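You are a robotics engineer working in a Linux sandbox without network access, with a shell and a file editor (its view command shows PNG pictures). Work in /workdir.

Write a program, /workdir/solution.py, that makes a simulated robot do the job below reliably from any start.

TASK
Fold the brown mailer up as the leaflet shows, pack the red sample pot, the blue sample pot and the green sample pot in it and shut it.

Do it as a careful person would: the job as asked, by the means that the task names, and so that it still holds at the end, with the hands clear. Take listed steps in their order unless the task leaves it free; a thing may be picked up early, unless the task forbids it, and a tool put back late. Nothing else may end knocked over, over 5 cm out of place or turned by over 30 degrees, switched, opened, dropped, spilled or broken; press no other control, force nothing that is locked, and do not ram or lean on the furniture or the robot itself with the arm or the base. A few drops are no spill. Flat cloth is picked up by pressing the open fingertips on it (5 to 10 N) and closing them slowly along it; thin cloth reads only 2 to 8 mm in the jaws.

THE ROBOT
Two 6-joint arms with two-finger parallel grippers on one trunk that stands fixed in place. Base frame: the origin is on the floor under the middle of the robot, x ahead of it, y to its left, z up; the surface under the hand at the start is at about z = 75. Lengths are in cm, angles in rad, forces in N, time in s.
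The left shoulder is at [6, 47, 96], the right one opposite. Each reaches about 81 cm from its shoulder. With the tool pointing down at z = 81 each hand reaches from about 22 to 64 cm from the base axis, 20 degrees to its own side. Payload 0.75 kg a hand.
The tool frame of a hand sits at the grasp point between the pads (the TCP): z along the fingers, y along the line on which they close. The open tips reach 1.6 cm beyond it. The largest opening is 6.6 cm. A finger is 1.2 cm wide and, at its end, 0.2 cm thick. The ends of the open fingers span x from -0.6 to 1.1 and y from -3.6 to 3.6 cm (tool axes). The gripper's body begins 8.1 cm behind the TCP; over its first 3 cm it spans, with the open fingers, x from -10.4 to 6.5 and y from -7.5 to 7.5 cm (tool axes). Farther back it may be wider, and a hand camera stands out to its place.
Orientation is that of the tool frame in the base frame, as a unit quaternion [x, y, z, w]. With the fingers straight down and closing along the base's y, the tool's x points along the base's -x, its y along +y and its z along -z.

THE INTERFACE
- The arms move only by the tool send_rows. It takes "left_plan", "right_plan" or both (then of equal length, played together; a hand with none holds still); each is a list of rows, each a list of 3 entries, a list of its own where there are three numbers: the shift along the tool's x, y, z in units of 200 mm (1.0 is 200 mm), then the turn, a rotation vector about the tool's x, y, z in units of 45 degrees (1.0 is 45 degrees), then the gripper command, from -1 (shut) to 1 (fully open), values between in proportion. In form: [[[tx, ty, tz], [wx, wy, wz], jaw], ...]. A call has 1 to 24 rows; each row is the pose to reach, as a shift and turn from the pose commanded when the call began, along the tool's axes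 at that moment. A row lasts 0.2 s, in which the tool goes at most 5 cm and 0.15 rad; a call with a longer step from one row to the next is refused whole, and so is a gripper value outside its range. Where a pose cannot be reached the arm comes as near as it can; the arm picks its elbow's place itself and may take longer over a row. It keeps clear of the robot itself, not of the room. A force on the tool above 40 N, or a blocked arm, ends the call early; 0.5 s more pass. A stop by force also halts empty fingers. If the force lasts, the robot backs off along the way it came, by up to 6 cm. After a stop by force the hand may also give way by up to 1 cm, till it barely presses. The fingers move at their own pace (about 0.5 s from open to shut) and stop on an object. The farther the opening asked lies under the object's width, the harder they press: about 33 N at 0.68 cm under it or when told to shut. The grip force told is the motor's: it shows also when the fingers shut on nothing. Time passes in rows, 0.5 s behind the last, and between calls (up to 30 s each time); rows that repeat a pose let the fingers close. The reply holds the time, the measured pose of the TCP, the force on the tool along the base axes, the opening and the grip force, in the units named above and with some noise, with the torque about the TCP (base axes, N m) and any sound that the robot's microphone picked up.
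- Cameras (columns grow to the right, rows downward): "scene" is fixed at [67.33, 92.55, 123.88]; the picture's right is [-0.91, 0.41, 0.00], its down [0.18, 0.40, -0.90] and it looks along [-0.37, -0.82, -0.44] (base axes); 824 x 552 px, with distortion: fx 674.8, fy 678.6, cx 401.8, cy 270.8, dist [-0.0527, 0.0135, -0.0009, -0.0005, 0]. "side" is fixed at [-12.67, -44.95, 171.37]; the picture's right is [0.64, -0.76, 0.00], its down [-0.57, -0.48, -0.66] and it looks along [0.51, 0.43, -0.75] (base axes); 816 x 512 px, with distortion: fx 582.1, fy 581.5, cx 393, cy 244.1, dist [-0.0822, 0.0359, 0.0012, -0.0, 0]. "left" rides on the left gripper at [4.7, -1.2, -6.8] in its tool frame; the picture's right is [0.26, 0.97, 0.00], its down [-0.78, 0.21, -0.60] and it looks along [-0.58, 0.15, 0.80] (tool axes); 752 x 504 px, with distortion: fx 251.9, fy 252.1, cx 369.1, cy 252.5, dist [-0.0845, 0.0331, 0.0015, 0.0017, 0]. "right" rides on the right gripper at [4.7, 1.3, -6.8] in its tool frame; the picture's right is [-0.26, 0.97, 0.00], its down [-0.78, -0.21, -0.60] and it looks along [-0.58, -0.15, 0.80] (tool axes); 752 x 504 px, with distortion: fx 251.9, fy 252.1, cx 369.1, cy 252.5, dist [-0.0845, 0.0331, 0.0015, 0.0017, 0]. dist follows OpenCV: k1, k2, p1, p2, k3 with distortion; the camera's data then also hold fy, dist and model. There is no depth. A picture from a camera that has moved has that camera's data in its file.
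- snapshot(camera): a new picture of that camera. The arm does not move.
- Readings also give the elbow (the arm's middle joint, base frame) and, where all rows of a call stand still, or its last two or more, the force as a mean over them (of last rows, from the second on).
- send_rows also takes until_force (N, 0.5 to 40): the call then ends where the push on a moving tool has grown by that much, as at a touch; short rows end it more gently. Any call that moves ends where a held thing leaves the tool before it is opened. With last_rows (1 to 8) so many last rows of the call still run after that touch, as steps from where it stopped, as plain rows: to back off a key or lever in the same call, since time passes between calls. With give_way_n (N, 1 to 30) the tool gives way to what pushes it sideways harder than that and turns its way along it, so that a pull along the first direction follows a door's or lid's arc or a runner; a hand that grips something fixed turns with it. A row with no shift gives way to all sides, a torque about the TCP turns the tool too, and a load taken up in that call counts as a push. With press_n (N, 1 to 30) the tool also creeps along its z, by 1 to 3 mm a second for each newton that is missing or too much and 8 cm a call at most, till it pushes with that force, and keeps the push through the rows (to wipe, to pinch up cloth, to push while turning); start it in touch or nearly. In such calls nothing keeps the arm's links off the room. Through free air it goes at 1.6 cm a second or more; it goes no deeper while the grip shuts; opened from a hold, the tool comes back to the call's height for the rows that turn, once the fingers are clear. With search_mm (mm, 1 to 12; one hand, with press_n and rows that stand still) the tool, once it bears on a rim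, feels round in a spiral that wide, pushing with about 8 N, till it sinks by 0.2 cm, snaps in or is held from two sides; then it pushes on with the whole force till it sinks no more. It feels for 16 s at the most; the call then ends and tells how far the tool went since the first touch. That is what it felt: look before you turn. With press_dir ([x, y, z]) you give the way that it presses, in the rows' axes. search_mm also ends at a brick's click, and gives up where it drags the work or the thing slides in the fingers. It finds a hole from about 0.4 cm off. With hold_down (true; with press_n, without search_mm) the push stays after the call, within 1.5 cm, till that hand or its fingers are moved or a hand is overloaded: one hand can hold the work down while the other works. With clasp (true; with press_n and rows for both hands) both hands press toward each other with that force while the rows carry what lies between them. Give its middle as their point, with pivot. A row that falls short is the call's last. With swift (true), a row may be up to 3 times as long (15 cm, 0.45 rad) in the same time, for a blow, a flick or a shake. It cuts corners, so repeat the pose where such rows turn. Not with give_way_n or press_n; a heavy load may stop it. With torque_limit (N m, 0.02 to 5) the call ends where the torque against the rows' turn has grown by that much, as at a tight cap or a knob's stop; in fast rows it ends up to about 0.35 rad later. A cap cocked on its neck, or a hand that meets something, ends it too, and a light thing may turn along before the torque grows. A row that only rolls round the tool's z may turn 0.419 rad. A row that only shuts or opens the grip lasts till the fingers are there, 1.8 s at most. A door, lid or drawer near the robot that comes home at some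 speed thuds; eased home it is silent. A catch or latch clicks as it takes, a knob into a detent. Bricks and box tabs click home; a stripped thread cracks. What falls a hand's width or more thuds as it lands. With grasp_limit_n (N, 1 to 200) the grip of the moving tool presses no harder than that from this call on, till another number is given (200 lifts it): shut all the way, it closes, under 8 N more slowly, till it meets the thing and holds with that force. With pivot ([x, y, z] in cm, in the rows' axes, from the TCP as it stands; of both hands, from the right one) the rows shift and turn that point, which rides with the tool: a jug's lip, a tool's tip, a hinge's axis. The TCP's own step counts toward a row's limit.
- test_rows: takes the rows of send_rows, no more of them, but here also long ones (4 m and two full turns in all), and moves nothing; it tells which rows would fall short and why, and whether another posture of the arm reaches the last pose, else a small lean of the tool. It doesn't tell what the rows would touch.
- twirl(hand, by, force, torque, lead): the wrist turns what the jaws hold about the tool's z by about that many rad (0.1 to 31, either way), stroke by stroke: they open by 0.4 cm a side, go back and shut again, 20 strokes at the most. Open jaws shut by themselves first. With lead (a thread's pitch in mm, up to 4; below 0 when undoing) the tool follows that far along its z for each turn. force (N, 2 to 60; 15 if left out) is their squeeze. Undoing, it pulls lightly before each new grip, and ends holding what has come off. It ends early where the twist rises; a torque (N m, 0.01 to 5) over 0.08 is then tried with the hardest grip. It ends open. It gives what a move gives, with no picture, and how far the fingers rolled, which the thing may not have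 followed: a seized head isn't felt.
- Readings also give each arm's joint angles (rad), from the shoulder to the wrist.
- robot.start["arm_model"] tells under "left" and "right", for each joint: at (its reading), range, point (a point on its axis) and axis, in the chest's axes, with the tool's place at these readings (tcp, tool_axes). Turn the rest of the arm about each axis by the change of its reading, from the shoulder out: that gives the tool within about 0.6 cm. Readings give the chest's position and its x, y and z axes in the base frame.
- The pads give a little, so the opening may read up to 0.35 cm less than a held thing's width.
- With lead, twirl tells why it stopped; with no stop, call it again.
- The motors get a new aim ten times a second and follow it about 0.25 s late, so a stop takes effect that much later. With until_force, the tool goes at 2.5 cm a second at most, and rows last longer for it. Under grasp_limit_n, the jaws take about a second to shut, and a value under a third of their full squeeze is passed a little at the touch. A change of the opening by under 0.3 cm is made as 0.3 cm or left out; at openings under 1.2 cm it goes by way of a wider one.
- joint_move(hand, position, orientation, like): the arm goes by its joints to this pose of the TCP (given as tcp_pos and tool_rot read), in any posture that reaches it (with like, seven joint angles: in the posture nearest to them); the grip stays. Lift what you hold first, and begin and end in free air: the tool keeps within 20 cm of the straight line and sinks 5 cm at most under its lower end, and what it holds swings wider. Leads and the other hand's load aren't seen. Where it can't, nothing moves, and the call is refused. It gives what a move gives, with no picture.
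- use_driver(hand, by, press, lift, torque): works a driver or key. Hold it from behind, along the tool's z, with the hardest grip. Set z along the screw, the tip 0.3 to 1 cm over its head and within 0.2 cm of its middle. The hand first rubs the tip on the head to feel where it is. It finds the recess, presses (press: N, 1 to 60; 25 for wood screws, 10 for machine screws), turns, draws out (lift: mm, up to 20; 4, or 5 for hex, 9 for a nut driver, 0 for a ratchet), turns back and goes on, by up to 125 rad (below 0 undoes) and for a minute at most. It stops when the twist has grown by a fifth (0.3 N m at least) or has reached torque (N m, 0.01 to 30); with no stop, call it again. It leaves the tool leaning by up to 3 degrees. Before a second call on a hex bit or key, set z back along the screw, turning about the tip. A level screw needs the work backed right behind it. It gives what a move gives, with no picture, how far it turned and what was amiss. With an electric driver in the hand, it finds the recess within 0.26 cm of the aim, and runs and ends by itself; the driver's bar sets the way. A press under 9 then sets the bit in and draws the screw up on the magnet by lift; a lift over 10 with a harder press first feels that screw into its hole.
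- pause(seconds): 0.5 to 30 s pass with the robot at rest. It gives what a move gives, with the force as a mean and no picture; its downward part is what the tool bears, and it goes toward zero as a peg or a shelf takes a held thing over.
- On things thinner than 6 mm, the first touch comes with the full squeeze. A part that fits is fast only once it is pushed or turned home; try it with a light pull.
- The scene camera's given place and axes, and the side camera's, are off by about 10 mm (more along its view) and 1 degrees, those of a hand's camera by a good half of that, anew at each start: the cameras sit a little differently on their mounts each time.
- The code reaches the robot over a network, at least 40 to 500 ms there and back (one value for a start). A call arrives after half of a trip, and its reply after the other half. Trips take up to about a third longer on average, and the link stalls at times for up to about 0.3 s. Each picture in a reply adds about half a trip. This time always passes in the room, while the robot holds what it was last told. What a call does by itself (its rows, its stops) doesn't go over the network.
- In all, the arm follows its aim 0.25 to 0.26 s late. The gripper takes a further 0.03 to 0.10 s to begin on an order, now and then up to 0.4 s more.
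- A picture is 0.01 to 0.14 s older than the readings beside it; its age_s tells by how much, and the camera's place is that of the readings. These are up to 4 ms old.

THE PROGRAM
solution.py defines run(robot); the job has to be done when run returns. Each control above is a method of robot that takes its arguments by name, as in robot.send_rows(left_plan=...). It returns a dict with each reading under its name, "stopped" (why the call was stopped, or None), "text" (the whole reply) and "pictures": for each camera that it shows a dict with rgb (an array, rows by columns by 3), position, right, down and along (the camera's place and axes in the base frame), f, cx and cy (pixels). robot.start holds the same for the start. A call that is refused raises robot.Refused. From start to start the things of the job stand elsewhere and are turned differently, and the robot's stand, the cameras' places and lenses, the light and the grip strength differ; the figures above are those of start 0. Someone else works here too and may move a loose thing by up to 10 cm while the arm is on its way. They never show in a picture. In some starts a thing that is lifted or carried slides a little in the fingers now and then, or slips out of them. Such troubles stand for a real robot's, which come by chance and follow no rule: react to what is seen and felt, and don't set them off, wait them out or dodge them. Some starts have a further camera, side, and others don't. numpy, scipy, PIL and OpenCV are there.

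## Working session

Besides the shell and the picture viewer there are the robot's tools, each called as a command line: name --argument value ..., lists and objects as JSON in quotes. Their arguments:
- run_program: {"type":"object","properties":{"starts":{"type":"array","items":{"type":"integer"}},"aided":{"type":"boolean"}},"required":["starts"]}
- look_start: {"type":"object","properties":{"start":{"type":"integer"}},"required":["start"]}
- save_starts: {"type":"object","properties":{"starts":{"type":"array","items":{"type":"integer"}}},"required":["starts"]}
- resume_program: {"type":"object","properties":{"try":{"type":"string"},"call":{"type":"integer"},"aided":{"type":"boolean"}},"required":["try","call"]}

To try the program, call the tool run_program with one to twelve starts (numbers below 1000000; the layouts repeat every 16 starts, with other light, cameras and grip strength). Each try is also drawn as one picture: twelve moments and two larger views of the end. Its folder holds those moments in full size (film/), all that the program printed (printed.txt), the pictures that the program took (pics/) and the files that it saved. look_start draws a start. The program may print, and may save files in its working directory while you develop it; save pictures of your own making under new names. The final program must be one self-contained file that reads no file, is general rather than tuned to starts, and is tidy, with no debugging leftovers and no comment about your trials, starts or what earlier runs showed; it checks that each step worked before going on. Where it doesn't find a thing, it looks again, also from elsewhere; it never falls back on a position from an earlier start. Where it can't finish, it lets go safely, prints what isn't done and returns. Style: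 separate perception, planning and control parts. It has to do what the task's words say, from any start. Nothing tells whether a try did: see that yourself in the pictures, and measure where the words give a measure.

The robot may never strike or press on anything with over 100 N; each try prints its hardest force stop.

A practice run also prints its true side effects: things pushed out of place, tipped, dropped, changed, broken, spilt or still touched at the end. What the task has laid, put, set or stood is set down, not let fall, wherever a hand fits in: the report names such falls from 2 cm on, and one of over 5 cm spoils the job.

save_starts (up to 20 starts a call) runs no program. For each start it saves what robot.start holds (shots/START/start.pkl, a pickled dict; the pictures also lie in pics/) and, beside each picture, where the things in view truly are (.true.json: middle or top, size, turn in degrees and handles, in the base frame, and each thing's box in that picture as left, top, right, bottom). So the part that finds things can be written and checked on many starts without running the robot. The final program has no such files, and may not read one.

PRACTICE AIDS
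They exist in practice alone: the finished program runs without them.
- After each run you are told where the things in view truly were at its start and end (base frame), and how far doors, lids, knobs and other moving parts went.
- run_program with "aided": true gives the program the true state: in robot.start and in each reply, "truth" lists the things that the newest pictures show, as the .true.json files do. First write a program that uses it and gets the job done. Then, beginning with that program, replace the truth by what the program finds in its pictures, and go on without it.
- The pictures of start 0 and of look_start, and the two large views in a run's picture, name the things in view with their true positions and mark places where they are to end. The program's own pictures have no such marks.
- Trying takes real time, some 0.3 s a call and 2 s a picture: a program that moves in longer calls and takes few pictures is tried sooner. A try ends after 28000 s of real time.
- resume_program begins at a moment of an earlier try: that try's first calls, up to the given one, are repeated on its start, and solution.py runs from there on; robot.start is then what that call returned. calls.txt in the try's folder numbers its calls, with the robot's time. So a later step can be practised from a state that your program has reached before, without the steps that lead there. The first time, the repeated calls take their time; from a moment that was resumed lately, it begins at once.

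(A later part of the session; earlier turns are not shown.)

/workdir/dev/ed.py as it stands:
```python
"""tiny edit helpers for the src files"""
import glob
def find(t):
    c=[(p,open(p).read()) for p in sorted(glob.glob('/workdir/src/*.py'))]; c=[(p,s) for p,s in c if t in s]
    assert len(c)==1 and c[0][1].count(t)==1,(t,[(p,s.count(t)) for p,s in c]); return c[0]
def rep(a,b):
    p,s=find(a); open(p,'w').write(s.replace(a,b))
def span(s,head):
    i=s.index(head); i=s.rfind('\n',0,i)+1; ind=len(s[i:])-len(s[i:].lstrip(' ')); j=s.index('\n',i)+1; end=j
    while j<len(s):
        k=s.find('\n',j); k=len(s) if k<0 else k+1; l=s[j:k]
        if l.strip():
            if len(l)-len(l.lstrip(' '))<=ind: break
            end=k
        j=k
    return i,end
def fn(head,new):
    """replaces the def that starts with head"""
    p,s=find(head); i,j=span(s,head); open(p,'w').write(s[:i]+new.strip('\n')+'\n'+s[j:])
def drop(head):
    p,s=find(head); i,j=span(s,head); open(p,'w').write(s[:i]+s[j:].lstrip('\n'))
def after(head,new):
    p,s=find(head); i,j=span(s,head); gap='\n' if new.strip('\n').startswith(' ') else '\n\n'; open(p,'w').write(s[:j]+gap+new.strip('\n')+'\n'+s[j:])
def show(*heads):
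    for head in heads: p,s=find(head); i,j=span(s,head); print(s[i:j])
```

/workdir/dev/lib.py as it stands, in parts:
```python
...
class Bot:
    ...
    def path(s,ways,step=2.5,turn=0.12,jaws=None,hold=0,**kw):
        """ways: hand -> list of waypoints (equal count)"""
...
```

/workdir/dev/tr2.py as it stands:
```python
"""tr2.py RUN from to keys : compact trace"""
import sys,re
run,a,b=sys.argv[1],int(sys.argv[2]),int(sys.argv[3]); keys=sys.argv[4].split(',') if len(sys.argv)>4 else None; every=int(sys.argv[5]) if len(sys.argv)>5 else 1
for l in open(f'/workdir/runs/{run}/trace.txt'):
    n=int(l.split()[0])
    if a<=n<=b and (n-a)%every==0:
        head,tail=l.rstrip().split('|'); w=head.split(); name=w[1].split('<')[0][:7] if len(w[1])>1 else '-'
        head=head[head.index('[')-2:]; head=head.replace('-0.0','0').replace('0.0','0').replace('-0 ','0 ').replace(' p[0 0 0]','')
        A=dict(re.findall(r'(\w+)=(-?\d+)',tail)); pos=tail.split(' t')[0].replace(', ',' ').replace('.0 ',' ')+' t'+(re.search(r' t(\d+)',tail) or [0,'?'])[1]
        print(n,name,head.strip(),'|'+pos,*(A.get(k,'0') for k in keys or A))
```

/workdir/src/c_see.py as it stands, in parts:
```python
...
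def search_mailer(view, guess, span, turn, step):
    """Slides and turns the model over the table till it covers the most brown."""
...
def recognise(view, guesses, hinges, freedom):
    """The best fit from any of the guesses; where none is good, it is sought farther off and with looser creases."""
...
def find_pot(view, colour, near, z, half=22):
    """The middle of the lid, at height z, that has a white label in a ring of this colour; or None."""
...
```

```bash
cd /workdir
for s in 81 94 95 93 83 88 100 116 101 103 107 98; do echo "--- $s"; grep -hE "Trouble|FAILED|!!|cooler" runs/077_start$s/log.txt | cut -c1-200; done
```

```text
--- 81
  cooler [73.38 28.75 -1.25]
Trouble: the mailer has been moved.
  !! [602] t=1052 pack>put_pot>put_pot
Trouble: the mailer does not look as it should.
  !! [622] t=1082 look
Trouble: the mailer does not look as it should.
  !! [642] t=1114 look
FAILED <function steps.<locals>.stage.<locals>.f at 0x7fd2b0cdb420> Trouble('gave up') []
--- 94
  cooler None
Trouble: the red pot is not where it was set down.
  !! [624] t=1082 pack
--- 95
  cooler None
--- 93
  cooler None
--- 83
  cooler [ 69.75  31.   -11.31]
--- 88
  cooler [71.62 42.   -1.43]
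Trouble: the right arm has no room for its path.
  !! [331] t=706 lock_side>right_back_wall>reach>begin
Trouble: the right arm has no room for its path.
  !! [362] t=766 lock_side>right_back_wall>reach>begin
Trouble: the right arm has no room for its path.
  !! [396] t=828 lock_side>right_back_wall>reach>begin
FAILED <function steps.<locals>.stage.<locals>.f at 0x7f47c550b1a0> Trouble('gave up') []
--- 100
  cooler [44.62 51.75 41.99]
Trouble: no room to work on the mailer.
  !! [58] t=86 raise_wall>slide>g>choose_place
Trouble: no room to work on the mailer.
  !! [67] t=104 raise_wall>slide>g>choose_place
Trouble: no room to work on the mailer.
  !! [76] t=123 raise_wall>slide>g>choose_place
FAILED <function steps.<locals>.stage.<locals>.f at 0x7fd55909ef20> Trouble('gave up') []
--- 116
  cooler [44.88 51.75 41.99]
Trouble: no room to work on the mailer.
  !! [61] t=89 raise_wall>slide>g>choose_place
Trouble: no room to work on the mailer.
  !! [70] t=107 raise_wall>slide>g>choose_place
Trouble: no room to work on the mailer.
  !! [79] t=125 raise_wall>slide>g>choose_place
FAILED <function steps.<locals>.stage.<locals>.f at 0x7f4e976d6f20> Trouble('gave up') []
--- 101
  cooler [71.88 29.88  1.33]
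Trouble: the lid does not stay shut.
  !! [794] t=1624 shut
Trouble: the lid does not stay shut.
  !! [816] t=1695 shut
Trouble: the lid does not stay shut.
  !! [836] t=1763 shut
FAILED <function steps.<locals>.stage.<locals>.f at 0x7f9e734cb6a0> TimeoutError() ['attempt:1844', 'g:103', 'on_trouble:154']
--- 103
  cooler None
Trouble: the left arm has no room for its path.
  !! [148] t=244 raise_wall>swing_wall>reach>begin
--- 107
  cooler None
--- 98
  cooler [72.88 40.   -4.29]
```

```bash
cd /workdir; cat dev/lg.sh; sh dev/lg.sh 077_start81 9 | cut -c1-330; python3 dev/tr2.py 077_start81 585 612 back,lid,lw,rw | cut -c1-200
```

```text
# lg.sh RUN_startS from-step [to-step]
grep -v "settle\|grip F\|^   TRUE\|PRESS\|pinched" runs/$1/log.txt | sed -n "/step$2 done/,/step${3:-99} done/p" | sed -e 's/m=.*| TRUE/T/' -e 's/, 75\.[0-9]\]/]/' -e 's/ (the readings.*//' -e 's/stopped in //' | cut -c1-${W:-170}
== step9 done: call 550 t=969 cpu=2
  place [36.34 15.86 -3.81]
  [564] look#24 T [35.3, 16.4] -3.0 tilt0 front=90 back=91 lbe=90 lfe=90 lo=90 lt=80 li=99 rbe=90 rfe=90 ro=90 rt=81 ri=98
  [599] fit#25 T [42.9, 27.5] -14.0 tilt0 front=90 back=90 lid=46 lbe=90 lfe=90 lw=-11 lo=90 lt=92 li=88 rbe=90 rfe=90 rw=-6 ro=90 rt=95 ri=84
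Trouble: the mailer has been moved.
  !! [602] t=1052 pack>put_pot>put_pot
  [609] look#27 T [42.9, 27.5] -14.0 tilt0 front=90 back=90 lid=46 lbe=90 lfe=90 lw=-11 lo=90 lt=92 li=88 rbe=90 rfe=90 rw=-6 ro=90 rt=95 ri=84
  [612] look#28 T [42.9, 27.5] -14.0 tilt0 front=90 back=90 lid=46 lbe=90 lfe=90 lw=-11 lo=90 lt=92 li=88 rbe=90 rfe=90 rw=-6 ro=90 rt=95 ri=84
  [616] look#29 T [42.9, 27.5] -14.0 tilt0 front=90 back=90 lid=46 lbe=90 lfe=90 lw=-11 lo=90 lt=92 li=88 rbe=90 rfe=90 rw=-6 ro=90 rt=95 ri=84
  [622] look#30 T [42.9, 27.5] -14.0 tilt0 front=90 back=90 lid=46 lbe=90 lfe=90 lw=-11 lo=90 lt=92 li=88 rbe=90 rfe=90 rw=-6 ro=90 rt=95 ri=84
Trouble: the mailer does not look as it should.
  !! [622] t=1082 look
  [629] look#32 T [42.9, 27.5] -14.0 tilt0 front=90 back=90 lid=46 lbe=90 lfe=90 lw=-11 lo=90 lt=92 li=88 rbe=90 rfe=90 rw=-6 ro=90 rt=95 ri=84
  [632] look#33 T [42.9, 27.5] -14.0 tilt0 front=90 back=90 lid=46 lbe=90 lfe=90 lw=-11 lo=90 lt=92 li=88 rbe=90 rfe=90 rw=-6 ro=90 rt=95 ri=84
  [636] look#34 T [42.9, 27.5] -14.0 tilt0 front=90 back=90 lid=46 lbe=90 lfe=90 lw=-11 lo=90 lt=92 li=88 rbe=90 rfe=90 rw=-6 ro=90 rt=95 ri=84
  [642] look#35 T [42.9, 27.5] -14.0 tilt0 front=90 back=90 lid=46 lbe=90 lfe=90 lw=-11 lo=90 lt=92 li=88 rbe=90 rfe=90 rw=-6 ro=90 rt=95 ri=84
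Trouble: the mailer does not look as it should.
  !! [642] t=1114 look
FAILED <function steps.<locals>.stage.<locals>.f at 0x7fd2b0cdb420> Trouble('gave up') []
585 put_pot r [-1.6 -17.5 5.1] e[1.1 1.3 3.3] w4.65 F0 f[0 -1 -4] | [37.2 20.8] -8.0 t0 90 48 0 -5
587 travel r [-1.7 -17.5 5.2] e[1.1 1.3 3.3] w6.55 F0 f[0 -1 -4] | [37.2 20.8] -8.0 t0 90 48 0 -5
589 travel l [-10.7 29.4 24.4] e[0.3 -0.1 -0.4] w5.58 F0 f[2 1 0] | [37.2 20.8] -8.0 t0 90 48 -11 -5
593 take_po l [-0.8 -16.1 1.6] e[-0.1 0 0] w5.58 F0 f[-1 -1 2] | [37.2 20.8] -8.0 t0 90 48 -11 -5
594 grip l [-0.8 -16.1 1.5] e[-0.1 0 0.1] w3.63 F24 f[-3 6 4] | [37.2 20.8] -8.0 t0 90 48 -11 -5
595 put_pot l [-0.9 -16.2 8.8] e[0 0 0.8] w3.63 F24 f[0 2 -4] | [37.2 20.8] -8.0 t0 90 48 -11 -5
596 put_pot l [2.2 -3.3 9.5] e[0.2 0.1 0.1] w3.63 F24 f[4 -7 -3] | [42.7 27.3] -14.0 t0 90 46 -11 -6
597 settle l [2.2 -3.3 9.5] e[0.2 0.1 0.1] w3.63 F24 f[4 -6 -3] | [42.7 27.3] -14.0 t0 90 46 -11 -6
598 settle l [2.5 -3.1 9.7] e[-0.1 -0.1 0] w3.63 F24 f[2 -3 -3] | [42.9 27.5] -14.0 t0 90 46 -11 -6
600 put_pot l [-0.7 -16.0 1.6] e[-0.2 -0.1 0] w3.63 F24 f[1 -2 4] | [42.9 27.5] -14.0 t0 90 46 -11 -6
601 put_pot l [-0.7 -16.0 1.5] e[-0.2 -0.1 0.1] w4.63 F0 f[0 0 2] | [42.9 27.5] -14.0 t0 90 46 -11 -6
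602 put_pot l [-0.7 -15.9 7.9] e[-0.2 -0.2 0.7] w4.63 F0 f[0 1 -4] | [42.9 27.5] -14.0 t0 90 46 -11 -6
604 travel l [-0.7 -16.0 8.1] e[-0.2 -0.2 0.5] w6.60 F0 f[3 -6 -2] | [42.9 27.5] -14.0 t0 90 46 -11 -6
608 view_fr l [-4.7 10.8 25.4] e[0 0 -0.1] w6.60 F0 f[-4 2 -1] | [42.9 27.5] -14.0 t0 90 46 -11 -6
611 view_fr l [-6.1 8.7 26.0] e[0.1 -0.1 -0.4] w6.60 F0 f[3 -4 1] | [42.9 27.5] -14.0 t0 90 46 -11 -6
```

```bash
cd /workdir; sh dev/lg.sh 077_start101 9 | cut -c1-300
```

```text
== step9 done: call 525 t=1089 cpu=2
  place [37.   16.25  5.  ]
  [539] look#23 T [36.8, 16.5] 5.0 tilt0 front=90 back=90 lbe=90 lfe=90 lo=90 lt=80 li=99 rbe=90 rfe=90 ro=90 rt=81 ri=98
  [577] fit#24 T [36.8, 16.5] 5.0 tilt0 front=90 back=90 lbe=90 lfe=90 lo=90 lt=80 li=99 rbe=90 rfe=90 ro=90 rt=81 ri=98
== step10 done: call 585 t=1195 cpu=2
  place [36.55 16.26  5.41]
  [591] MOVED blue sample pot [35.6, -14.1, 77.2] [30.4, -14.2, 77.2]
  [631] fit#25 T [36.8, 16.5] 5.0 tilt0 front=90 back=90 lbe=90 lfe=90 lo=90 lt=80 li=99 rbe=90 rfe=90 ro=90 rt=81 ri=98
== step11 done: call 637 t=1288 cpu=2
  place [36.55 16.26  5.41]
  [674] fit#26 T [36.8, 16.5] 5.0 tilt0 front=90 back=90 lbe=90 lfe=90 lo=90 lt=80 li=99 rbe=90 rfe=90 ro=90 rt=81 ri=98
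== step12 done: call 680 t=1367 cpu=2
  place [36.55 16.26  5.41]
  [685] look#27 T [36.8, 16.5] 5.0 tilt0 front=90 back=90 lbe=90 lfe=90 lo=90 lt=80 li=99 rbe=90 rfe=90 ro=90 rt=81 ri=98
  [756] send_rows row 1 (right hand): the held thing left the tool; the commanded pose is now the measured one []
  [775] look#28 T [37.3, 17.0] 8.0 tilt0 front=90 back=90 tuck=74 lbe=90 lfe=90 lw=103 lo=90 lt=80 li=99 rbe=90 rfe=90 rw=104 ro=90 rt=81 ri=98
== step13 done: call 776 t=1561 cpu=6
  [783] send_rows row 3 (left hand): the held thing left the tool; the commanded pose is now the measured one []
  [794] look#29 T [37.2, 16.4] 9.0 tilt0 front=91 back=91 lid=54 tuck=64 lbe=90 lfe=90 lw=103 lo=90 lt=80 li=99 rbe=90 rfe=90 rw=103 ro=90 rt=81 ri=98
Trouble: the lid does not stay shut.
  !! [794] t=1624 shut
  [799] look#31 T [37.2, 16.4] 9.0 tilt0 front=91 back=91 lid=54 tuck=64 lbe=90 lfe=90 lw=103 lo=90 lt=80 li=99 rbe=90 rfe=90 rw=103 ro=90 rt=81 ri=98
  [805] MOVED red sample pot [40.1, 13.3, 77.0] [42.5, 13.6, 77.0]
  [805] MOVED blue sample pot [39.1, 20.2, 77.0] [41.9, 20.7, 77.0]
  [805] MOVED green sample pot [36.0, 16.2, 77.0] [38.5, 16.8, 77.0]
  [813] MOVED red sample pot [42.4, 13.5, 77.0] [43.7, 14.9, 77.0]
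  [813] MOVED blue sample pot [41.8, 20.6, 77.0] [44.0, 22.1, 77.0]
  [813] MOVED green sample pot [38.4, 16.7, 77.0] [40.0, 18.7, 77.0]
  [816] look#32 T [41.7, 18.6] -1.0 tilt0 front=91 back=90 lid=55 tuck=58 lbe=90 lfe=90 lw=103 lo=90 lt=80 li=99 rbe=90 rfe=90 rw=103 ro=90 rt=81 ri=98
Trouble: the lid does not stay shut.
  !! [816] t=1695 shut
  [821] look#34 T [41.7, 18.6] -1.0 tilt0 front=91 back=90 lid=55 tuck=58 lbe=90 lfe=90 lw=103 lo=90 lt=80 li=99 rbe=90 rfe=90 rw=103 ro=90 rt=81 ri=98
  [825] MOVED red sample pot [43.7, 14.9, 77.0] [46.4, 14.7, 77.0]
  [825] MOVED blue sample pot [44.0, 22.1, 77.0] [47.0, 22.0, 77.0]
  [825] MOVED green sample pot [40.0, 18.7, 77.0] [42.8, 18.6, 77.0]
  [836] look#35 T [46.4, 18.4] -1.0 tilt0 front=90 back=91 lid=55 tuck=70 lbe=90 lfe=90 lw=103 lo=90 lt=80 li=99 rbe=90 rfe=90 rw=103 ro=90 rt=82 ri=98
Trouble: the lid does not stay shut.
  !! [836] t=1763 shut
FAILED <function steps.<locals>.stage.<locals>.f at 0x7f9e734cb6a0> TimeoutError() ['attempt:1844', 'g:103', 'on_trouble:154']
```

```bash
cd /workdir; python3 dev/tr2.py 077_start81 564 585 back,lid,lw,rw | cut -c1-200; cat runs/077_start81/calls.txt | sed -n '566,586p' | cut -c1-150; echo; python3 dev/tr2.py 077_start101 776 794 back,lid,tuck,lw,rw | cut -c1-200; echo;  python3 dev/tr2.py 077_start83 790 813 back,lid,tuck,lw,rw | cut -c1-200; echo; python3 dev/tr2.py 077_start98 815 835 back,lid,tuck,lw,rw | cut -c1-200
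```

```text
566 travel r [-6.3 -36.8 26.3] e[0.1 0.2 -0.3] w5.60 F0 f[1 2 -2] | [35.3 16.4] -3.0 t0 91 0 0 0
568 settle r [3.5 -41.9 8.3] e[-0.1 0 -0.2] w5.60 F0 f[0 0 3] | [35.3 16.4] -3.0 t0 91 0 0 0
569 settle r [3.4 -41.9 8.0] e[0 0 0.1] w5.60 F0 f[0 2 3] | [35.3 16.4] -3.0 t0 91 0 0 0
571 take_po r [3.6 -42.2 2.0] e[0 0.1 0.1] w5.60 F0 f[2 1 3] | [35.3 16.4] -3.0 t0 91 0 0 0
572 settle r [3.6 -42.3 1.9] e[0 0.2 0.2] w5.60 F0 f[1 1 3] | [35.3 16.4] -3.0 t0 91 0 0 0
573 settle r [3.5 -42.1 2.0] e[0.1 0.1 0.1] w5.60 F0 f[-5 -3 1] | [35.3 16.4] -3.0 t0 91 0 0 0
574 settle r [3.6 -42.1 2.1] e[0 0 0.1] w5.60 F0 f[-5 -3 0] | [35.3 16.4] -3.0 t0 91 0 0 0
575 grip r [3.7 -42.0 2.2] e[-0.1 0 0] w3.65 F24 f[-2 -1 2] | [35.3 16.4] -3.0 t0 91 0 0 0
576 put_pot r [3.6 -42.0 3.8] e[0 0 0.1] w3.65 F24 f[-1 0 -5] | [35.3 16.4] -3.0 t0 91 0 0 0
577 put_pot r [-0.5 -16.2 3.9] e[0 0 0] w3.65 F24 f[-4 -10 2] | [34.3 20.2] 0.0 t0 91 2 0 2
578 put_pot r [-0.3 -15.7 3.6] e[-0.3 -0.5 -1.0] w3.65 F24 f[-1 -3 11] | [34.3 20.3] 0.0 t0 91 0 0 2
579 settle r [-0.2 -15.7 3.6] e[-0.3 -0.5 -1.0] w3.65 F24 f[-1 -2 11] | [34.3 20.3] 0.0 t0 91 0 0 2
580 settle r [-0.1 -15.7 3.5] e[-0.4 -0.5 -0.9] w3.65 F24 f[2 0 16] | [34.3 20.3] 0.0 t0 91 0 0 0
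581 settle r [0 -15.7 3.6] e[-0.5 -0.5 -0.9] w3.65 F24 f[0 -2 20] | [34.3 20.3] 0.0 t0 91 2 0 0
582 settle r [-0.8 -16.3 2.5] e[0.2 0.1 0.1] w3.65 F24 f[1 -1 15] | [35 20.4] 0.0 t25 90 45 0 8
583 put_pot r [-0.8 -16.5 1.5] e[0.3 0.2 0] w3.65 F24 f[0 -5 20] | [38.8 21.3] -18.0 t39 90 67 0 -8
584 put_pot r [-1.0 -16.8 0.3] e[0.5 0.6 1.1] w4.65 F0 f[-1 -3 11] | [42 20.7] -32.0 t53 90 89 0 -23
585 put_pot r [-1.6 -17.5 5.1] e[1.1 1.3 3.3] w4.65 F0 f[0 -1 -4] | [37.2 20.8] -8.0 t0 90 48 0 -5
566 991.0 s send_rows
567 992.8 s joint_move
568 993.9 s pause
569 995.3 s send_rows
570 995.4 s snapshot
571 997.9 s send_rows
572 999.0 s pause
573 1000.4 s send_rows
574 1001.8 s send_rows
575 1003.6 s send_rows
576 1004.8 s send_rows
577 1010.6 s send_rows
578 1011.8 s send_rows
579 1012.9 s pause
580 1014.3 s send_rows
581 1015.7 s send_rows
582 1017.1 s send_rows
583 1018.9 s send_rows
584 1020.6 s send_rows
585 1022.8 s send_rows
586 1022.9 s snapshot

776 - l [-5.5 16.2 26.4] e[0.1 0 -0.6] w6.60 F0 f[1 1 -1] | [37.3 17.0] 8.0 t0 90 0 74 103 104
777 travel l [-5.5 16.2 26.4] e[0.1 0 -0.6] w6.60 F0 f[2 1 -2] | [37.3 17.0] 8.0 t0 90 0 74 103 104
781 reach l [4.4 0 16.8] e[-0.1 0 0.1] w6.60 F0 f[9 -1 -2] | [37.3 17.0] 8.0 t0 90 0 74 103 104
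782 shut l [-0.1 0.3 13.5] e[-5.3 -0.3 -7.8] p[0 0 -8] w3.51 F5 f[3 -3 6] | [37.4 16.9] 8.0 t0 91 32 115 103 103
783 shut l [-0.9 0.2 12.6] e[-4.5 -0.2 -6.8] p[0 0 -8] w3.46 F1 f[-1 1 1] | [38.1 16.9] 8.0 t0 91 42 108 103 103
784 shut r [-15.1 -35.0 26.5] e[0.3 0.1 -0.6] w6.60 F0 f[2 1 -1] | [38.1 16.9] 8.0 t0 91 42 108 103 103
785 shut l [-5.9 -0.5 6.2] e[0.4 0.5 -0.5] p[0 0 -8] w6.21 F0 f[-1 -2 8] | [37.3 16.3] 9.0 t0 91 85 64 103 103
786 shut l [-5.8 -0.4 6.1] e[0.4 0.4 -0.3] p[0 0 -8] w6.24 F0 f[-1 -1 8] | [37.4 16.4] 9.0 t0 91 86 55 103 103
787 let_up l [-6.2 -0.6 6.3] e[0.4 0.2 -0.2] p[0 0 -8] w6.24 F0 f[1 2 -2] | [37.3 16.4] 9.0 t0 91 85 62 103 103
788 let_up l [-5.5 -1.0 7.1] e[-0.3 0.6 -1.0] w6.21 F0 f[0 2 -3] | [37.3 16.4] 9.0 t0 91 80 64 103 103
789 let_up l [-5.7 -0.9 11.9] e[-0.1 0.5 -0.8] w6.21 F0 f[-1 1 -4] | [37.2 16.4] 9.0 t0 91 54 64 103 103
790 travel l [-5.7 -0.9 12.1] e[-0.1 0.5 -1.0] w6.60 F0 f[-1 1 -4] | [37.2 16.4] 9.0 t0 91 54 64 103 103
793 view_fr l [1.4 17.6 17.2] e[-0.1 -0.1 -0.1] w6.60 F0 f[1 -1 3] | [37.2 16.4] 9.0 t0 91 54 64 103 103

790 view_fr l [-2.4 15.9 26.6] e[0.1 0 -0.3] w6.60 F0 f[6 0 1] | [37.6 15.4] 1.0 t0 91 0 72 103 104
792 - l [-1.9 16.1 26.6] e[0.1 0 -0.3] w6.60 F0 f[5 0 -0] | [37.6 15.4] 1.0 t0 91 0 72 103 104
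793 travel l [-1.9 16.1 26.5] e[0.1 0 -0.2] w6.60 F0 f[3 0 -1] | [37.6 15.4] 1.0 t0 91 0 72 103 104
796 reach l [4.2 0.1 16.5] e[0 -0.1 0.3] w6.60 F0 f[11 -4 -2] | [37.6 15.4] 1.0 t0 91 0 72 103 104
797 settle l [4.2 0.1 16.5] e[0 -0.1 0.3] w6.60 F0 f[10 -3 -2] | [37.6 15.4] 1.0 t0 91 0 72 103 104
798 settle l [4.2 -0.1 16.9] e[0 0.1 -0.1] w6.60 F0 f[12 -4 -2] | [37.6 15.4] 1.0 t0 91 0 72 103 104
799 shut l [-0.2 0.4 13.6] e[-5.2 -0.4 -7.8] p[0 0 -8] w3.52 F5 f[4 -2 5] | [37.7 15.3] 2.0 t0 91 31 115 103 103
800 shut l [-2.2 0.2 11.5] e[-3.3 -0.2 -5.7] p[0 0 -8] w3.29 F2 f[-1 1 1] | [38 15.2] 2.0 t0 91 50 111 103 103
801 shut r [-11.9 -35.2 26.6] e[0.2 0.2 -0.6] w6.59 F0 f[2 3 1] | [38 15.2] 2.0 t0 91 50 111 103 103
802 shut l [-5.9 -0.3 6.4] e[0.4 0.3 -0.6] p[0 0 -8] w6.19 F1 f[1 -2 5] | [37.3 15.0] 3.0 t0 91 84 95 103 103
803 shut l [-5.9 0 6.1] e[0.5 0 -0.3] p[0 0 -8] w6.20 F0 f[-1 -2 3] | [37.3 15.1] 3.0 t0 91 86 93 103 103
804 let_up l [-6.3 -0.2 6.3] e[0.4 0.1 -0.2] p[0 0 -8] w6.18 F0 f[3 -7 -3] | [37.3 15.1] 3.0 t0 91 87 93 103 103
805 let_up l [-5.6 -0.5 7.1] e[-0.3 0.4 -1.0] w6.18 F0 f[-1 1 -5] | [37.3 15.1] 3.0 t0 91 87 93 103 103
806 let_up l [-5.8 -0.2 12.1] e[-0.1 0.1 -1.0] w6.18 F0 f[-1 0 -5] | [37.3 15.1] 3.0 t0 91 87 93 103 103
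807 travel l [-5.8 -0.2 12.2] e[-0.1 0.2 -1.1] w6.58 F0 f[-1 1 -5] | [37.3 15.1] 3.0 t0 91 87 93 103 103
810 view_fr l [0.9 18.9 17.0] e[0 -0.1 -0.1] w6.58 F0 f[1 0 2] | [37.3 15.1] 3.0 t0 91 87 93 103 103
813 - l [-8.6 31.5 24.3] e[0 -0.1 -0.4] w6.58 F0 f[6 0 0] | [37.3 15.1] 3.0 t0 91 87 93 103 103

815 travel l [-1.5 15.9 26.3] e[0.1 0 -0.2] w6.59 F0 f[4 0 0] | [35.8 16.1] -2.0 t0 90 0 73 103 104
818 reach l [4.3 0 16.6] e[-0.2 0 0.2] w6.59 F0 f[11 -4 -3] | [35.8 16.1] -2.0 t0 90 0 73 103 104
819 settle l [4.3 0 16.6] e[-0.1 0 0.2] w6.59 F0 f[9 -4 -2] | [35.8 16.1] -2.0 t0 90 0 73 103 104
820 settle l [4.2 0 16.8] e[0 0 0] w6.59 F0 f[9 -3 -2] | [35.8 16.1] -2.0 t0 90 0 73 103 104
821 shut l [-0.4 0.5 13.6] e[-5.1 -0.5 -7.8] p[0 0 -8] w3.51 F1 f[-1 0 1] | [36.6 16.0] -2.0 t0 91 35 109 103 103
822 shut r [-8.0 -36.4 26.7] e[0.1 -0.2 -0.7] w6.57 F0 f[2 1 -2] | [36.6 16.0] -2.0 t0 91 35 109 103 103
823 shut l [-5.8 -0.1 7.3] e[0.3 0.1 -1.5] p[0 0 -8] w6.22 F0 f[0 -2 5] | [35.7 15.7] -1.0 t0 91 78 100 103 103
824 shut l [-5.8 0 6.2] e[0.3 0 -0.4] p[0 0 -8] w6.22 F0 f[1 -3 6] | [35.8 15.8] -1.0 t0 91 86 94 103 103
825 shut l [-5.9 0.2 5.9] e[0.5 -0.2 -0.2] p[0 0 -8] w6.24 F0 f[0 -1 3] | [35.7 15.8] -1.0 t0 91 88 92 103 103
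826 let_up l [-6.4 0.5 6.0] e[0.5 -0.2 -0.1] p[0 0 -8] w6.22 F0 f[3 -7 -2] | [35.7 15.9] -1.0 t0 91 88 92 103 103
827 let_up l [-5.8 0 6.8] e[-0.1 0.2 -0.8] w6.22 F0 f[0 2 -5] | [35.7 15.9] -1.0 t0 91 88 92 103 103
828 let_up l [-5.8 0.2 11.7] e[-0.1 0 -0.8] w6.22 F0 f[-1 1 -4] | [35.7 15.9] -1.0 t0 91 88 92 103 103
829 travel l [-5.8 0.2 11.8] e[-0.1 0 -0.9] w6.59 F0 f[0 0 1] | [35.7 15.9] -1.0 t0 91 88 92 103 103
832 view_fr l [-4.2 17.5 11.8] e[-0.2 -0.1 0] w6.59 F0 f[3 0 2] | [35.7 15.9] -1.0 t0 91 88 92 103 103
835 - l [-9.9 30.1 24.4] e[0.2 -0.1 -0.4] w6.59 F0 f[0 0 -4] | [35.7 15.9] -1.0 t0 91 88 92 103 103
```

```bash
cd /workdir; for r in 077_start94 077_start95 077_start93 077_start103 077_start107 076_start80 076_start82 076_start86 076_start89 076_start90 076_start92 076_start93 076_start95; do echo "-- $r"; python3 dev/tr2.py $r 600 1200 back,lid,tuck | grep -E "^[0-9]+ shut l" | sed -E 's/ e\[[^]]*\] p\[0 0 -8\]//' | cut -c1-120; done
```

```text
-- 077_start94
831 shut l [0 0.3 13.7] w3.51 F1 f[4 -2 5] | [36.4 15.8] 2.0 t0 91 30 115
832 shut l [-5.9 -0.1 6.8] w6.20 F0 f[0 -1 5] | [35.6 15.6] 2.0 t0 91 80 98
833 shut l [-5.9 0 5.6] w6.20 F0 f[2 -2 5] | [35.6 15.7] 2.0 t0 91 89 91
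834 shut l [-6.0 0.3 5.3] w6.20 F0 f[0 -1 2] | [35.5 15.9] 2.0 t0 91 91 89
-- 077_start95
887 shut l [-0.5 0.5 13.2] w3.35 F2 f[5 -3 3] | [38.4 16.4] 1.0 t0 91 36 113
888 shut l [-6.2 0.1 6.7] w6.19 F1 f[0 -2 4] | [37.3 16.3] 1.0 t0 91 82 97
889 shut l [-6.4 0.4 5.4] w6.19 F0 f[-2 -2 6] | [37.3 16.4] 1.0 t0 91 91 88
890 shut l [-6.3 0.4 5.3] w6.19 F0 f[0 0 9] | [37.3 16.4] 1.0 t0 91 91 88
-- 077_start93
810 shut l [-0.2 0.3 13.8] w3.49 F2 f[3 -2 5] | [37.4 15.6] 3.0 t0 91 30 115
811 shut l [-6.0 -0.3 6.9] w6.23 F0 f[1 -3 5] | [36.7 15.3] 4.0 t0 91 80 98
812 shut l [-6.0 -0.1 5.6] w6.23 F0 f[0 -3 6] | [36.7 15.3] 4.0 t0 91 89 91
813 shut l [-6.0 0.2 5.4] w6.23 F1 f[0 -1 4] | [36.7 15.5] 4.0 t0 91 91 88
-- 077_start103
881 shut l [-0.1 0.5 13.6] w3.50 F2 f[4 -2 5] | [37.1 16.3] 3.0 t0 91 30 115
882 shut l [-5.9 0 6.8] w6.15 F0 f[1 -3 5] | [36.4 16.0] 4.0 t0 91 80 98
883 shut l [-6.0 0.3 5.5] w6.15 F1 f[0 -2 4] | [36.4 16.1] 4.0 t0 91 89 90
884 shut l [-6.2 0.5 5.2] w6.15 F0 f[0 -1 5] | [36.4 16.2] 4.0 t0 91 91 88
-- 077_start107
848 shut l [-0.3 0.5 13.5] w3.47 F2 f[5 -2 4] | [38.4 15.2] -2.0 t0 91 33 115
849 shut l [-6.0 -0.1 6.6] w6.26 F0 f[1 -2 5] | [37.5 14.8] 0.0 t0 91 82 97
850 shut l [-6.1 0.2 5.5] w6.26 F0 f[1 -2 4] | [37.5 15.0] 0.0 t0 91 90 90
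851 shut l [-6.1 0.4 5.4] w6.26 F0 f[0 0 5] | [37.4 15.2] -1.0 t0 91 91 88
-- 076_start80
837 shut l [-0.3 0.2 13.5] w3.48 F1 f[5 -1 2] | [36.4 22.5] -4.0 t0 91 32 115
838 shut l [-5.8 -0.2 7.0] w6.19 F0 f[0 -2 5] | [35.6 22.3] -4.0 t0 91 80 98
839 shut l [-5.9 0.1 5.8] w6.19 F1 f[1 -1 5] | [35.6 22.5] -4.0 t0 91 88 92
840 shut l [-6.0 0.1 5.6] w6.21 F1 f[1 0 4] | [35.6 22.6] -4.0 t0 91 90 90
-- 076_start82
806 shut l [-0.1 0.2 13.7] w3.50 F2 f[4 -3 5] | [35.3 16.2] 0.0 t0 91 30 115
807 shut l [-5.9 0.1 6.8] w6.23 F0 f[-1 1 5] | [34.6 16.1] 1.0 t0 91 81 98
808 shut l [-6.0 0.1 5.7] w6.23 F0 f[-1 -2 4] | [34.6 16.1] 1.0 t0 91 88 91
809 shut l [-6.0 0.3 5.4] w6.23 F0 f[0 -1 2] | [34.6 16.1] 1.0 t0 91 90 89
-- 076_start86
802 shut l [-0.3 0.4 13.2] w3.32 F3 f[6 -3 2] | [36.8 19.3] 3.0 t0 91 36 115
803 shut l [-6.1 -0.1 6.6] w6.24 F1 f[1 -3 4] | [35.6 19.2] 4.0 t0 91 84 96
804 shut l [-6.2 0.2 5.4] w6.24 F1 f[-1 -3 7] | [35.5 19.3] 4.0 t0 91 91 88
805 shut l [-6.2 0.1 5.4] w6.24 F0 f[-1 -2 10] | [35.6 19.3] 4.0 t0 91 91 88
-- 076_start89
821 shut l [-0.1 0.2 13.5] w3.50 F0 f[5 -4 3] | [38.3 15.4] 2.0 t0 91 36 110
822 shut l [-6.1 0 6.7] w6.24 F0 f[0 -1 5] | [36.9 15.3] 2.0 t0 91 82 97
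823 shut l [-6.2 0 5.5] w6.24 F1 f[1 -3 5] | [36.9 15.3] 2.0 t0 91 90 89
824 shut l [-6.2 0.1 5.4] w6.24 F1 f[1 -1 8] | [36.9 15.4] 2.0 t0 91 91 88
-- 076_start90
771 shut l [-0.2 0.2 13.7] w3.46 F1 f[4 -3 3] | [37.1 14.4] -1.0 t0 91 31 115
772 shut l [-6.0 -0.2 6.8] w6.23 F0 f[1 -1 4] | [36.4 14.1] 0.0 t0 91 80 99
773 shut l [-6.1 -0.1 5.7] w6.23 F0 f[0 -2 5] | [36.4 14.1] -1.0 t0 91 88 92
774 shut l [-6.1 0.1 5.3] w6.23 F0 f[0 0 3] | [36.4 14.4] -1.0 t0 91 90 89
-- 076_start92
798 shut l [-0.4 0.3 13.4] w3.20 F16 f[3 -3 5] | [36.5 16.6] 2.0 t0 91 36 116
799 shut l [-6.0 0 6.6] w6.20 F1 f[1 -2 4] | [35.7 16.4] 3.0 t0 91 83 96
800 shut l [-6.1 0.2 5.4] w6.20 F1 f[0 -3 5] | [35.7 16.4] 3.0 t0 91 91 89
801 shut l [-6.1 0.3 5.4] w6.20 F1 f[0 -1 10] | [35.7 16.4] 3.0 t0 91 91 88
-- 076_start93
921 shut l [-0.6 0.4 12.9] w3.49 F2 f[0 -1 7] | [36 12.7] 13.0 t0 91 37 115
922 shut l [-6.2 0.4 5.6] w6.23 F0 f[1 -1 4] | [34.9 12.4] 14.0 t0 91 89 91
923 shut l [-6.2 0.3 5.3] w6.23 F0 f[-1 -2 12] | [34.9 12.4] 14.0 t0 91 91 88
924 shut l [-6.1 0.3 5.3] w6.23 F1 f[-2 0 13] | [34.9 12.4] 14.0 t0 91 92 88
-- 076_start95
982 shut l [-0.5 0.4 13.2] w3.53 F2 f[5 -3 3] | [38.2 18.0] 7.0 t0 91 35 115
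983 shut l [-6.2 -0.1 6.1] w6.19 F0 f[0 -4 5] | [37.3 17.7] 8.0 t0 91 86 93
984 shut l [-6.2 0.1 5.6] w6.19 F0 f[0 -2 5] | [37.3 17.8] 8.0 t0 91 90 90
985 shut l [-6.2 0.2 5.4] w6.19 F1 f[-2 -1 9] | [37.3 17.8] 8.0 t0 91 91 88
```

```bash
cd /workdir; python3 - <<'EOF'
import sys; sys.path.insert(0,'dev')
from ed import *
show('def recognise(','def search_mailer(','def find_pot(')
EOF
grep -n "^def \|^class \|^[A-Z_, ]* = " src/c_see.py
```

```text
def recognise(view, guesses, hinges, freedom):
    """The best fit from any of the guesses; where none is good, it is sought farther off and with looser creases."""
    def refined(guess, hinges):
        fit = fit_mailer([view], guess, hinges, freedom)
        unsure = [name for name, doubt in hinges.items() if doubt > 10 or name not in END_NAMES.values()]
        scanned = scan_creases(view, fit.mailer, fit.cameras[0], unsure)
        again = fit_mailer([view], scanned, dict.fromkeys(hinges, 2), freedom, reaches=(8, 5, 3, 3))
        return again if again.match > fit.match - 0.005 else fit

    def best(fits):
        return max(fits, key=lambda fit: fit.match + 0.0005 * edge_support(view, fit.mailer, fit.cameras[0], PANELS)
                   + 0.002 * (fit is fits[0]))
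    fit = best([refined(guess, hinges) for guess in guesses])
    if fit.match < 0.985 and fit.mailer.angles["back"] > 50:
        guesses = [*guesses, *(fit.mailer.folded({"back": angle}) for angle in (66, 77, 88))]
        fit = best([fit, *(refined(guess, hinges) for guess in guesses[-3:])])
    if fit.match < 0.97:
        moved = [search_mailer(view, guess, span=14, turn=40, step=1.25) for guess in guesses]
        fit = best([fit, *(refined(guess, hinges) for guess in moved)])
    if fit.match < 0.97:
        loose = {name: 8 for name in PANELS if name in ("front", "lid", "tuck") or name.endswith(("ear", "wing"))}
        fit = best([fit, refined(fit.mailer, loose | hinges)])
    return fit

def search_mailer(view, guess, span, turn, step):
    """Slides and turns the model over the table till it covers the most brown."""
    evidence = cv2.GaussianBlur(view.card.astype(np.float32) - view.bare, (0, 0), 2)
    points = guess.points(rims=False)[::3] - guess.place[:3, 3]
    steps = np.arange(-span, span + 0.01, step)
    centres = guess.place[:3, 3] + at_height(np.stack(np.meshgrid(steps, steps), -1).reshape(-1, 2), 0)
    best = (-np.inf, None)
    for angle in np.arange(-turn, turn + 0.01, 4 * step):
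        R = rot_z(np.radians(angle))
        scores = sample(evidence, view.project(centres[:, None] + points @ R.T)).mean(1)
        if scores.max() > best[0]:
            best = (scores.max(), pose(R @ guess.place[:3, :3], centres[scores.argmax()]))
    return guess.placed(best[1])

def find_pot(view, colour, near, z, half=22):
    """The middle of the lid, at height z, that has a white label in a ring of this colour; or None."""
    step = 0.1
    rgb, grid = top_view(view, near, z, half, step)
    tint = np.minimum(cv2.GaussianBlur(colourfulness(rgb, colour), (0, 0), 1), 0.3)
    ring = [np.roll(tint, np.round(np.multiply(cos_sin(a), 1.62 / step)).astype(int), (0, 1)) for a in range(0, 360, 24)]
    paleness = cv2.GaussianBlur(rgb.min(2) / (rgb.max(2) + 15), (0, 0), 0.5 / step)
    score = np.sort(ring, 0)[2:8].mean(0) * (paleness > 0.65) * (cv2.GaussianBlur(rgb.min(2), (0, 0), 5) > 0.4 * view.white)
    if score.max() < 0.08:
        return None
    centre = grid.reshape(-1, 3)[score.argmax()]
    ways = at_height(np.transpose(cos_sin(np.arange(0, 360, 10))), 0)
    radii = np.arange(0.7, 1.9, 0.03)
    for _ in range(3):
        white = sample(view.rgb.min(2), view.project(centre + radii[None, :, None] * ways[:, None]))
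        edge = radii[4:-4][np.argmax(white[:, :-8] - white[:, 8:], 1)]
        circle = least_squares(lambda x: edge - x[2] - ways[:, :2] @ x[:2], [0, 0, 1.3], loss="cauchy", f_scale=0.06).x
        centre = centre + [*circle[:2], 0]
    return centre if 1.0 < circle[2] < 1.7 else None

5:def sample(image, pixels):
13:class View:
21:        U, _, V = np.linalg.svd(np.c_[picture["right"], picture["down"], picture["along"]])
23:        K = np.array([[self.focal[0], 0, self.centre[0]], [0, self.focal[1], self.centre[1]], [0, 0, 1]])
80:def profiles(pixels, normals, reach):
86:def step_position(values, offsets, best):
93:def robust_step(jacobian, errors, prior, sigmas, reach):
104:def sigmas_of(cm, degrees):
110:def finger_edges(view, mount, width):
127:def find_mount(view, nominal, width):
151:def in_front(corners, near=0.8):
162:def silhouette(view, mailer, camera):
172:RIM_OWNERS = np.concatenate([[name] * len(panel.rim) for name, panel in PANELS.items()])
173:RIM_CARRIERS = {hinge: np.array([carried_by(hinge, name) for name in RIM_OWNERS]) for hinge in PANELS}
176:def outline(view, mailer, camera):
192:def card_edges(view, pixels, normals, reach):
204:STANDING = sigmas_of([5, 5, 0.02], [0.1, 0.1, 15])
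205:HELD = sigmas_of([1, 1, 0.5], 3)
206:FIXED = sigmas_of(0.001, 0.001)
207:KNOWN_CAMERA, LOOSE_CAMERA = sigmas_of(0.08, 0.3), sigmas_of(3, 10)
211:def fit_mailer(views, guess, hinges=None, freedom=STANDING, camera_slack=KNOWN_CAMERA,
223:            J = np.zeros((len(points), len(sigmas)))
245:def agreement(view, mailer, camera):
258:def free_edges():
271:FREE_EDGES = free_edges()
274:def covered(mailer, eye, points):
288:def edge_support(view, mailer, camera, names):
302:def search_mailer(view, guess, span, turn, step):
310:        R = rot_z(np.radians(angle))
317:def best_shown(view, mailer, camera, shapes, names):
328:def scan_creases(view, mailer, camera, hinges):
346:def recognise(view, guesses, hinges, freedom):
371:def locate_camera(view, blank):
382:def fit_offsets(arms, shots, guess):
400:def top_view(view, centre, z, half, step):
407:def colourfulness(rgb, colour):
414:def find_pot(view, colour, near, z, half=22):
435:def find_board(view, pots):
449:def find_cooler(view):
```

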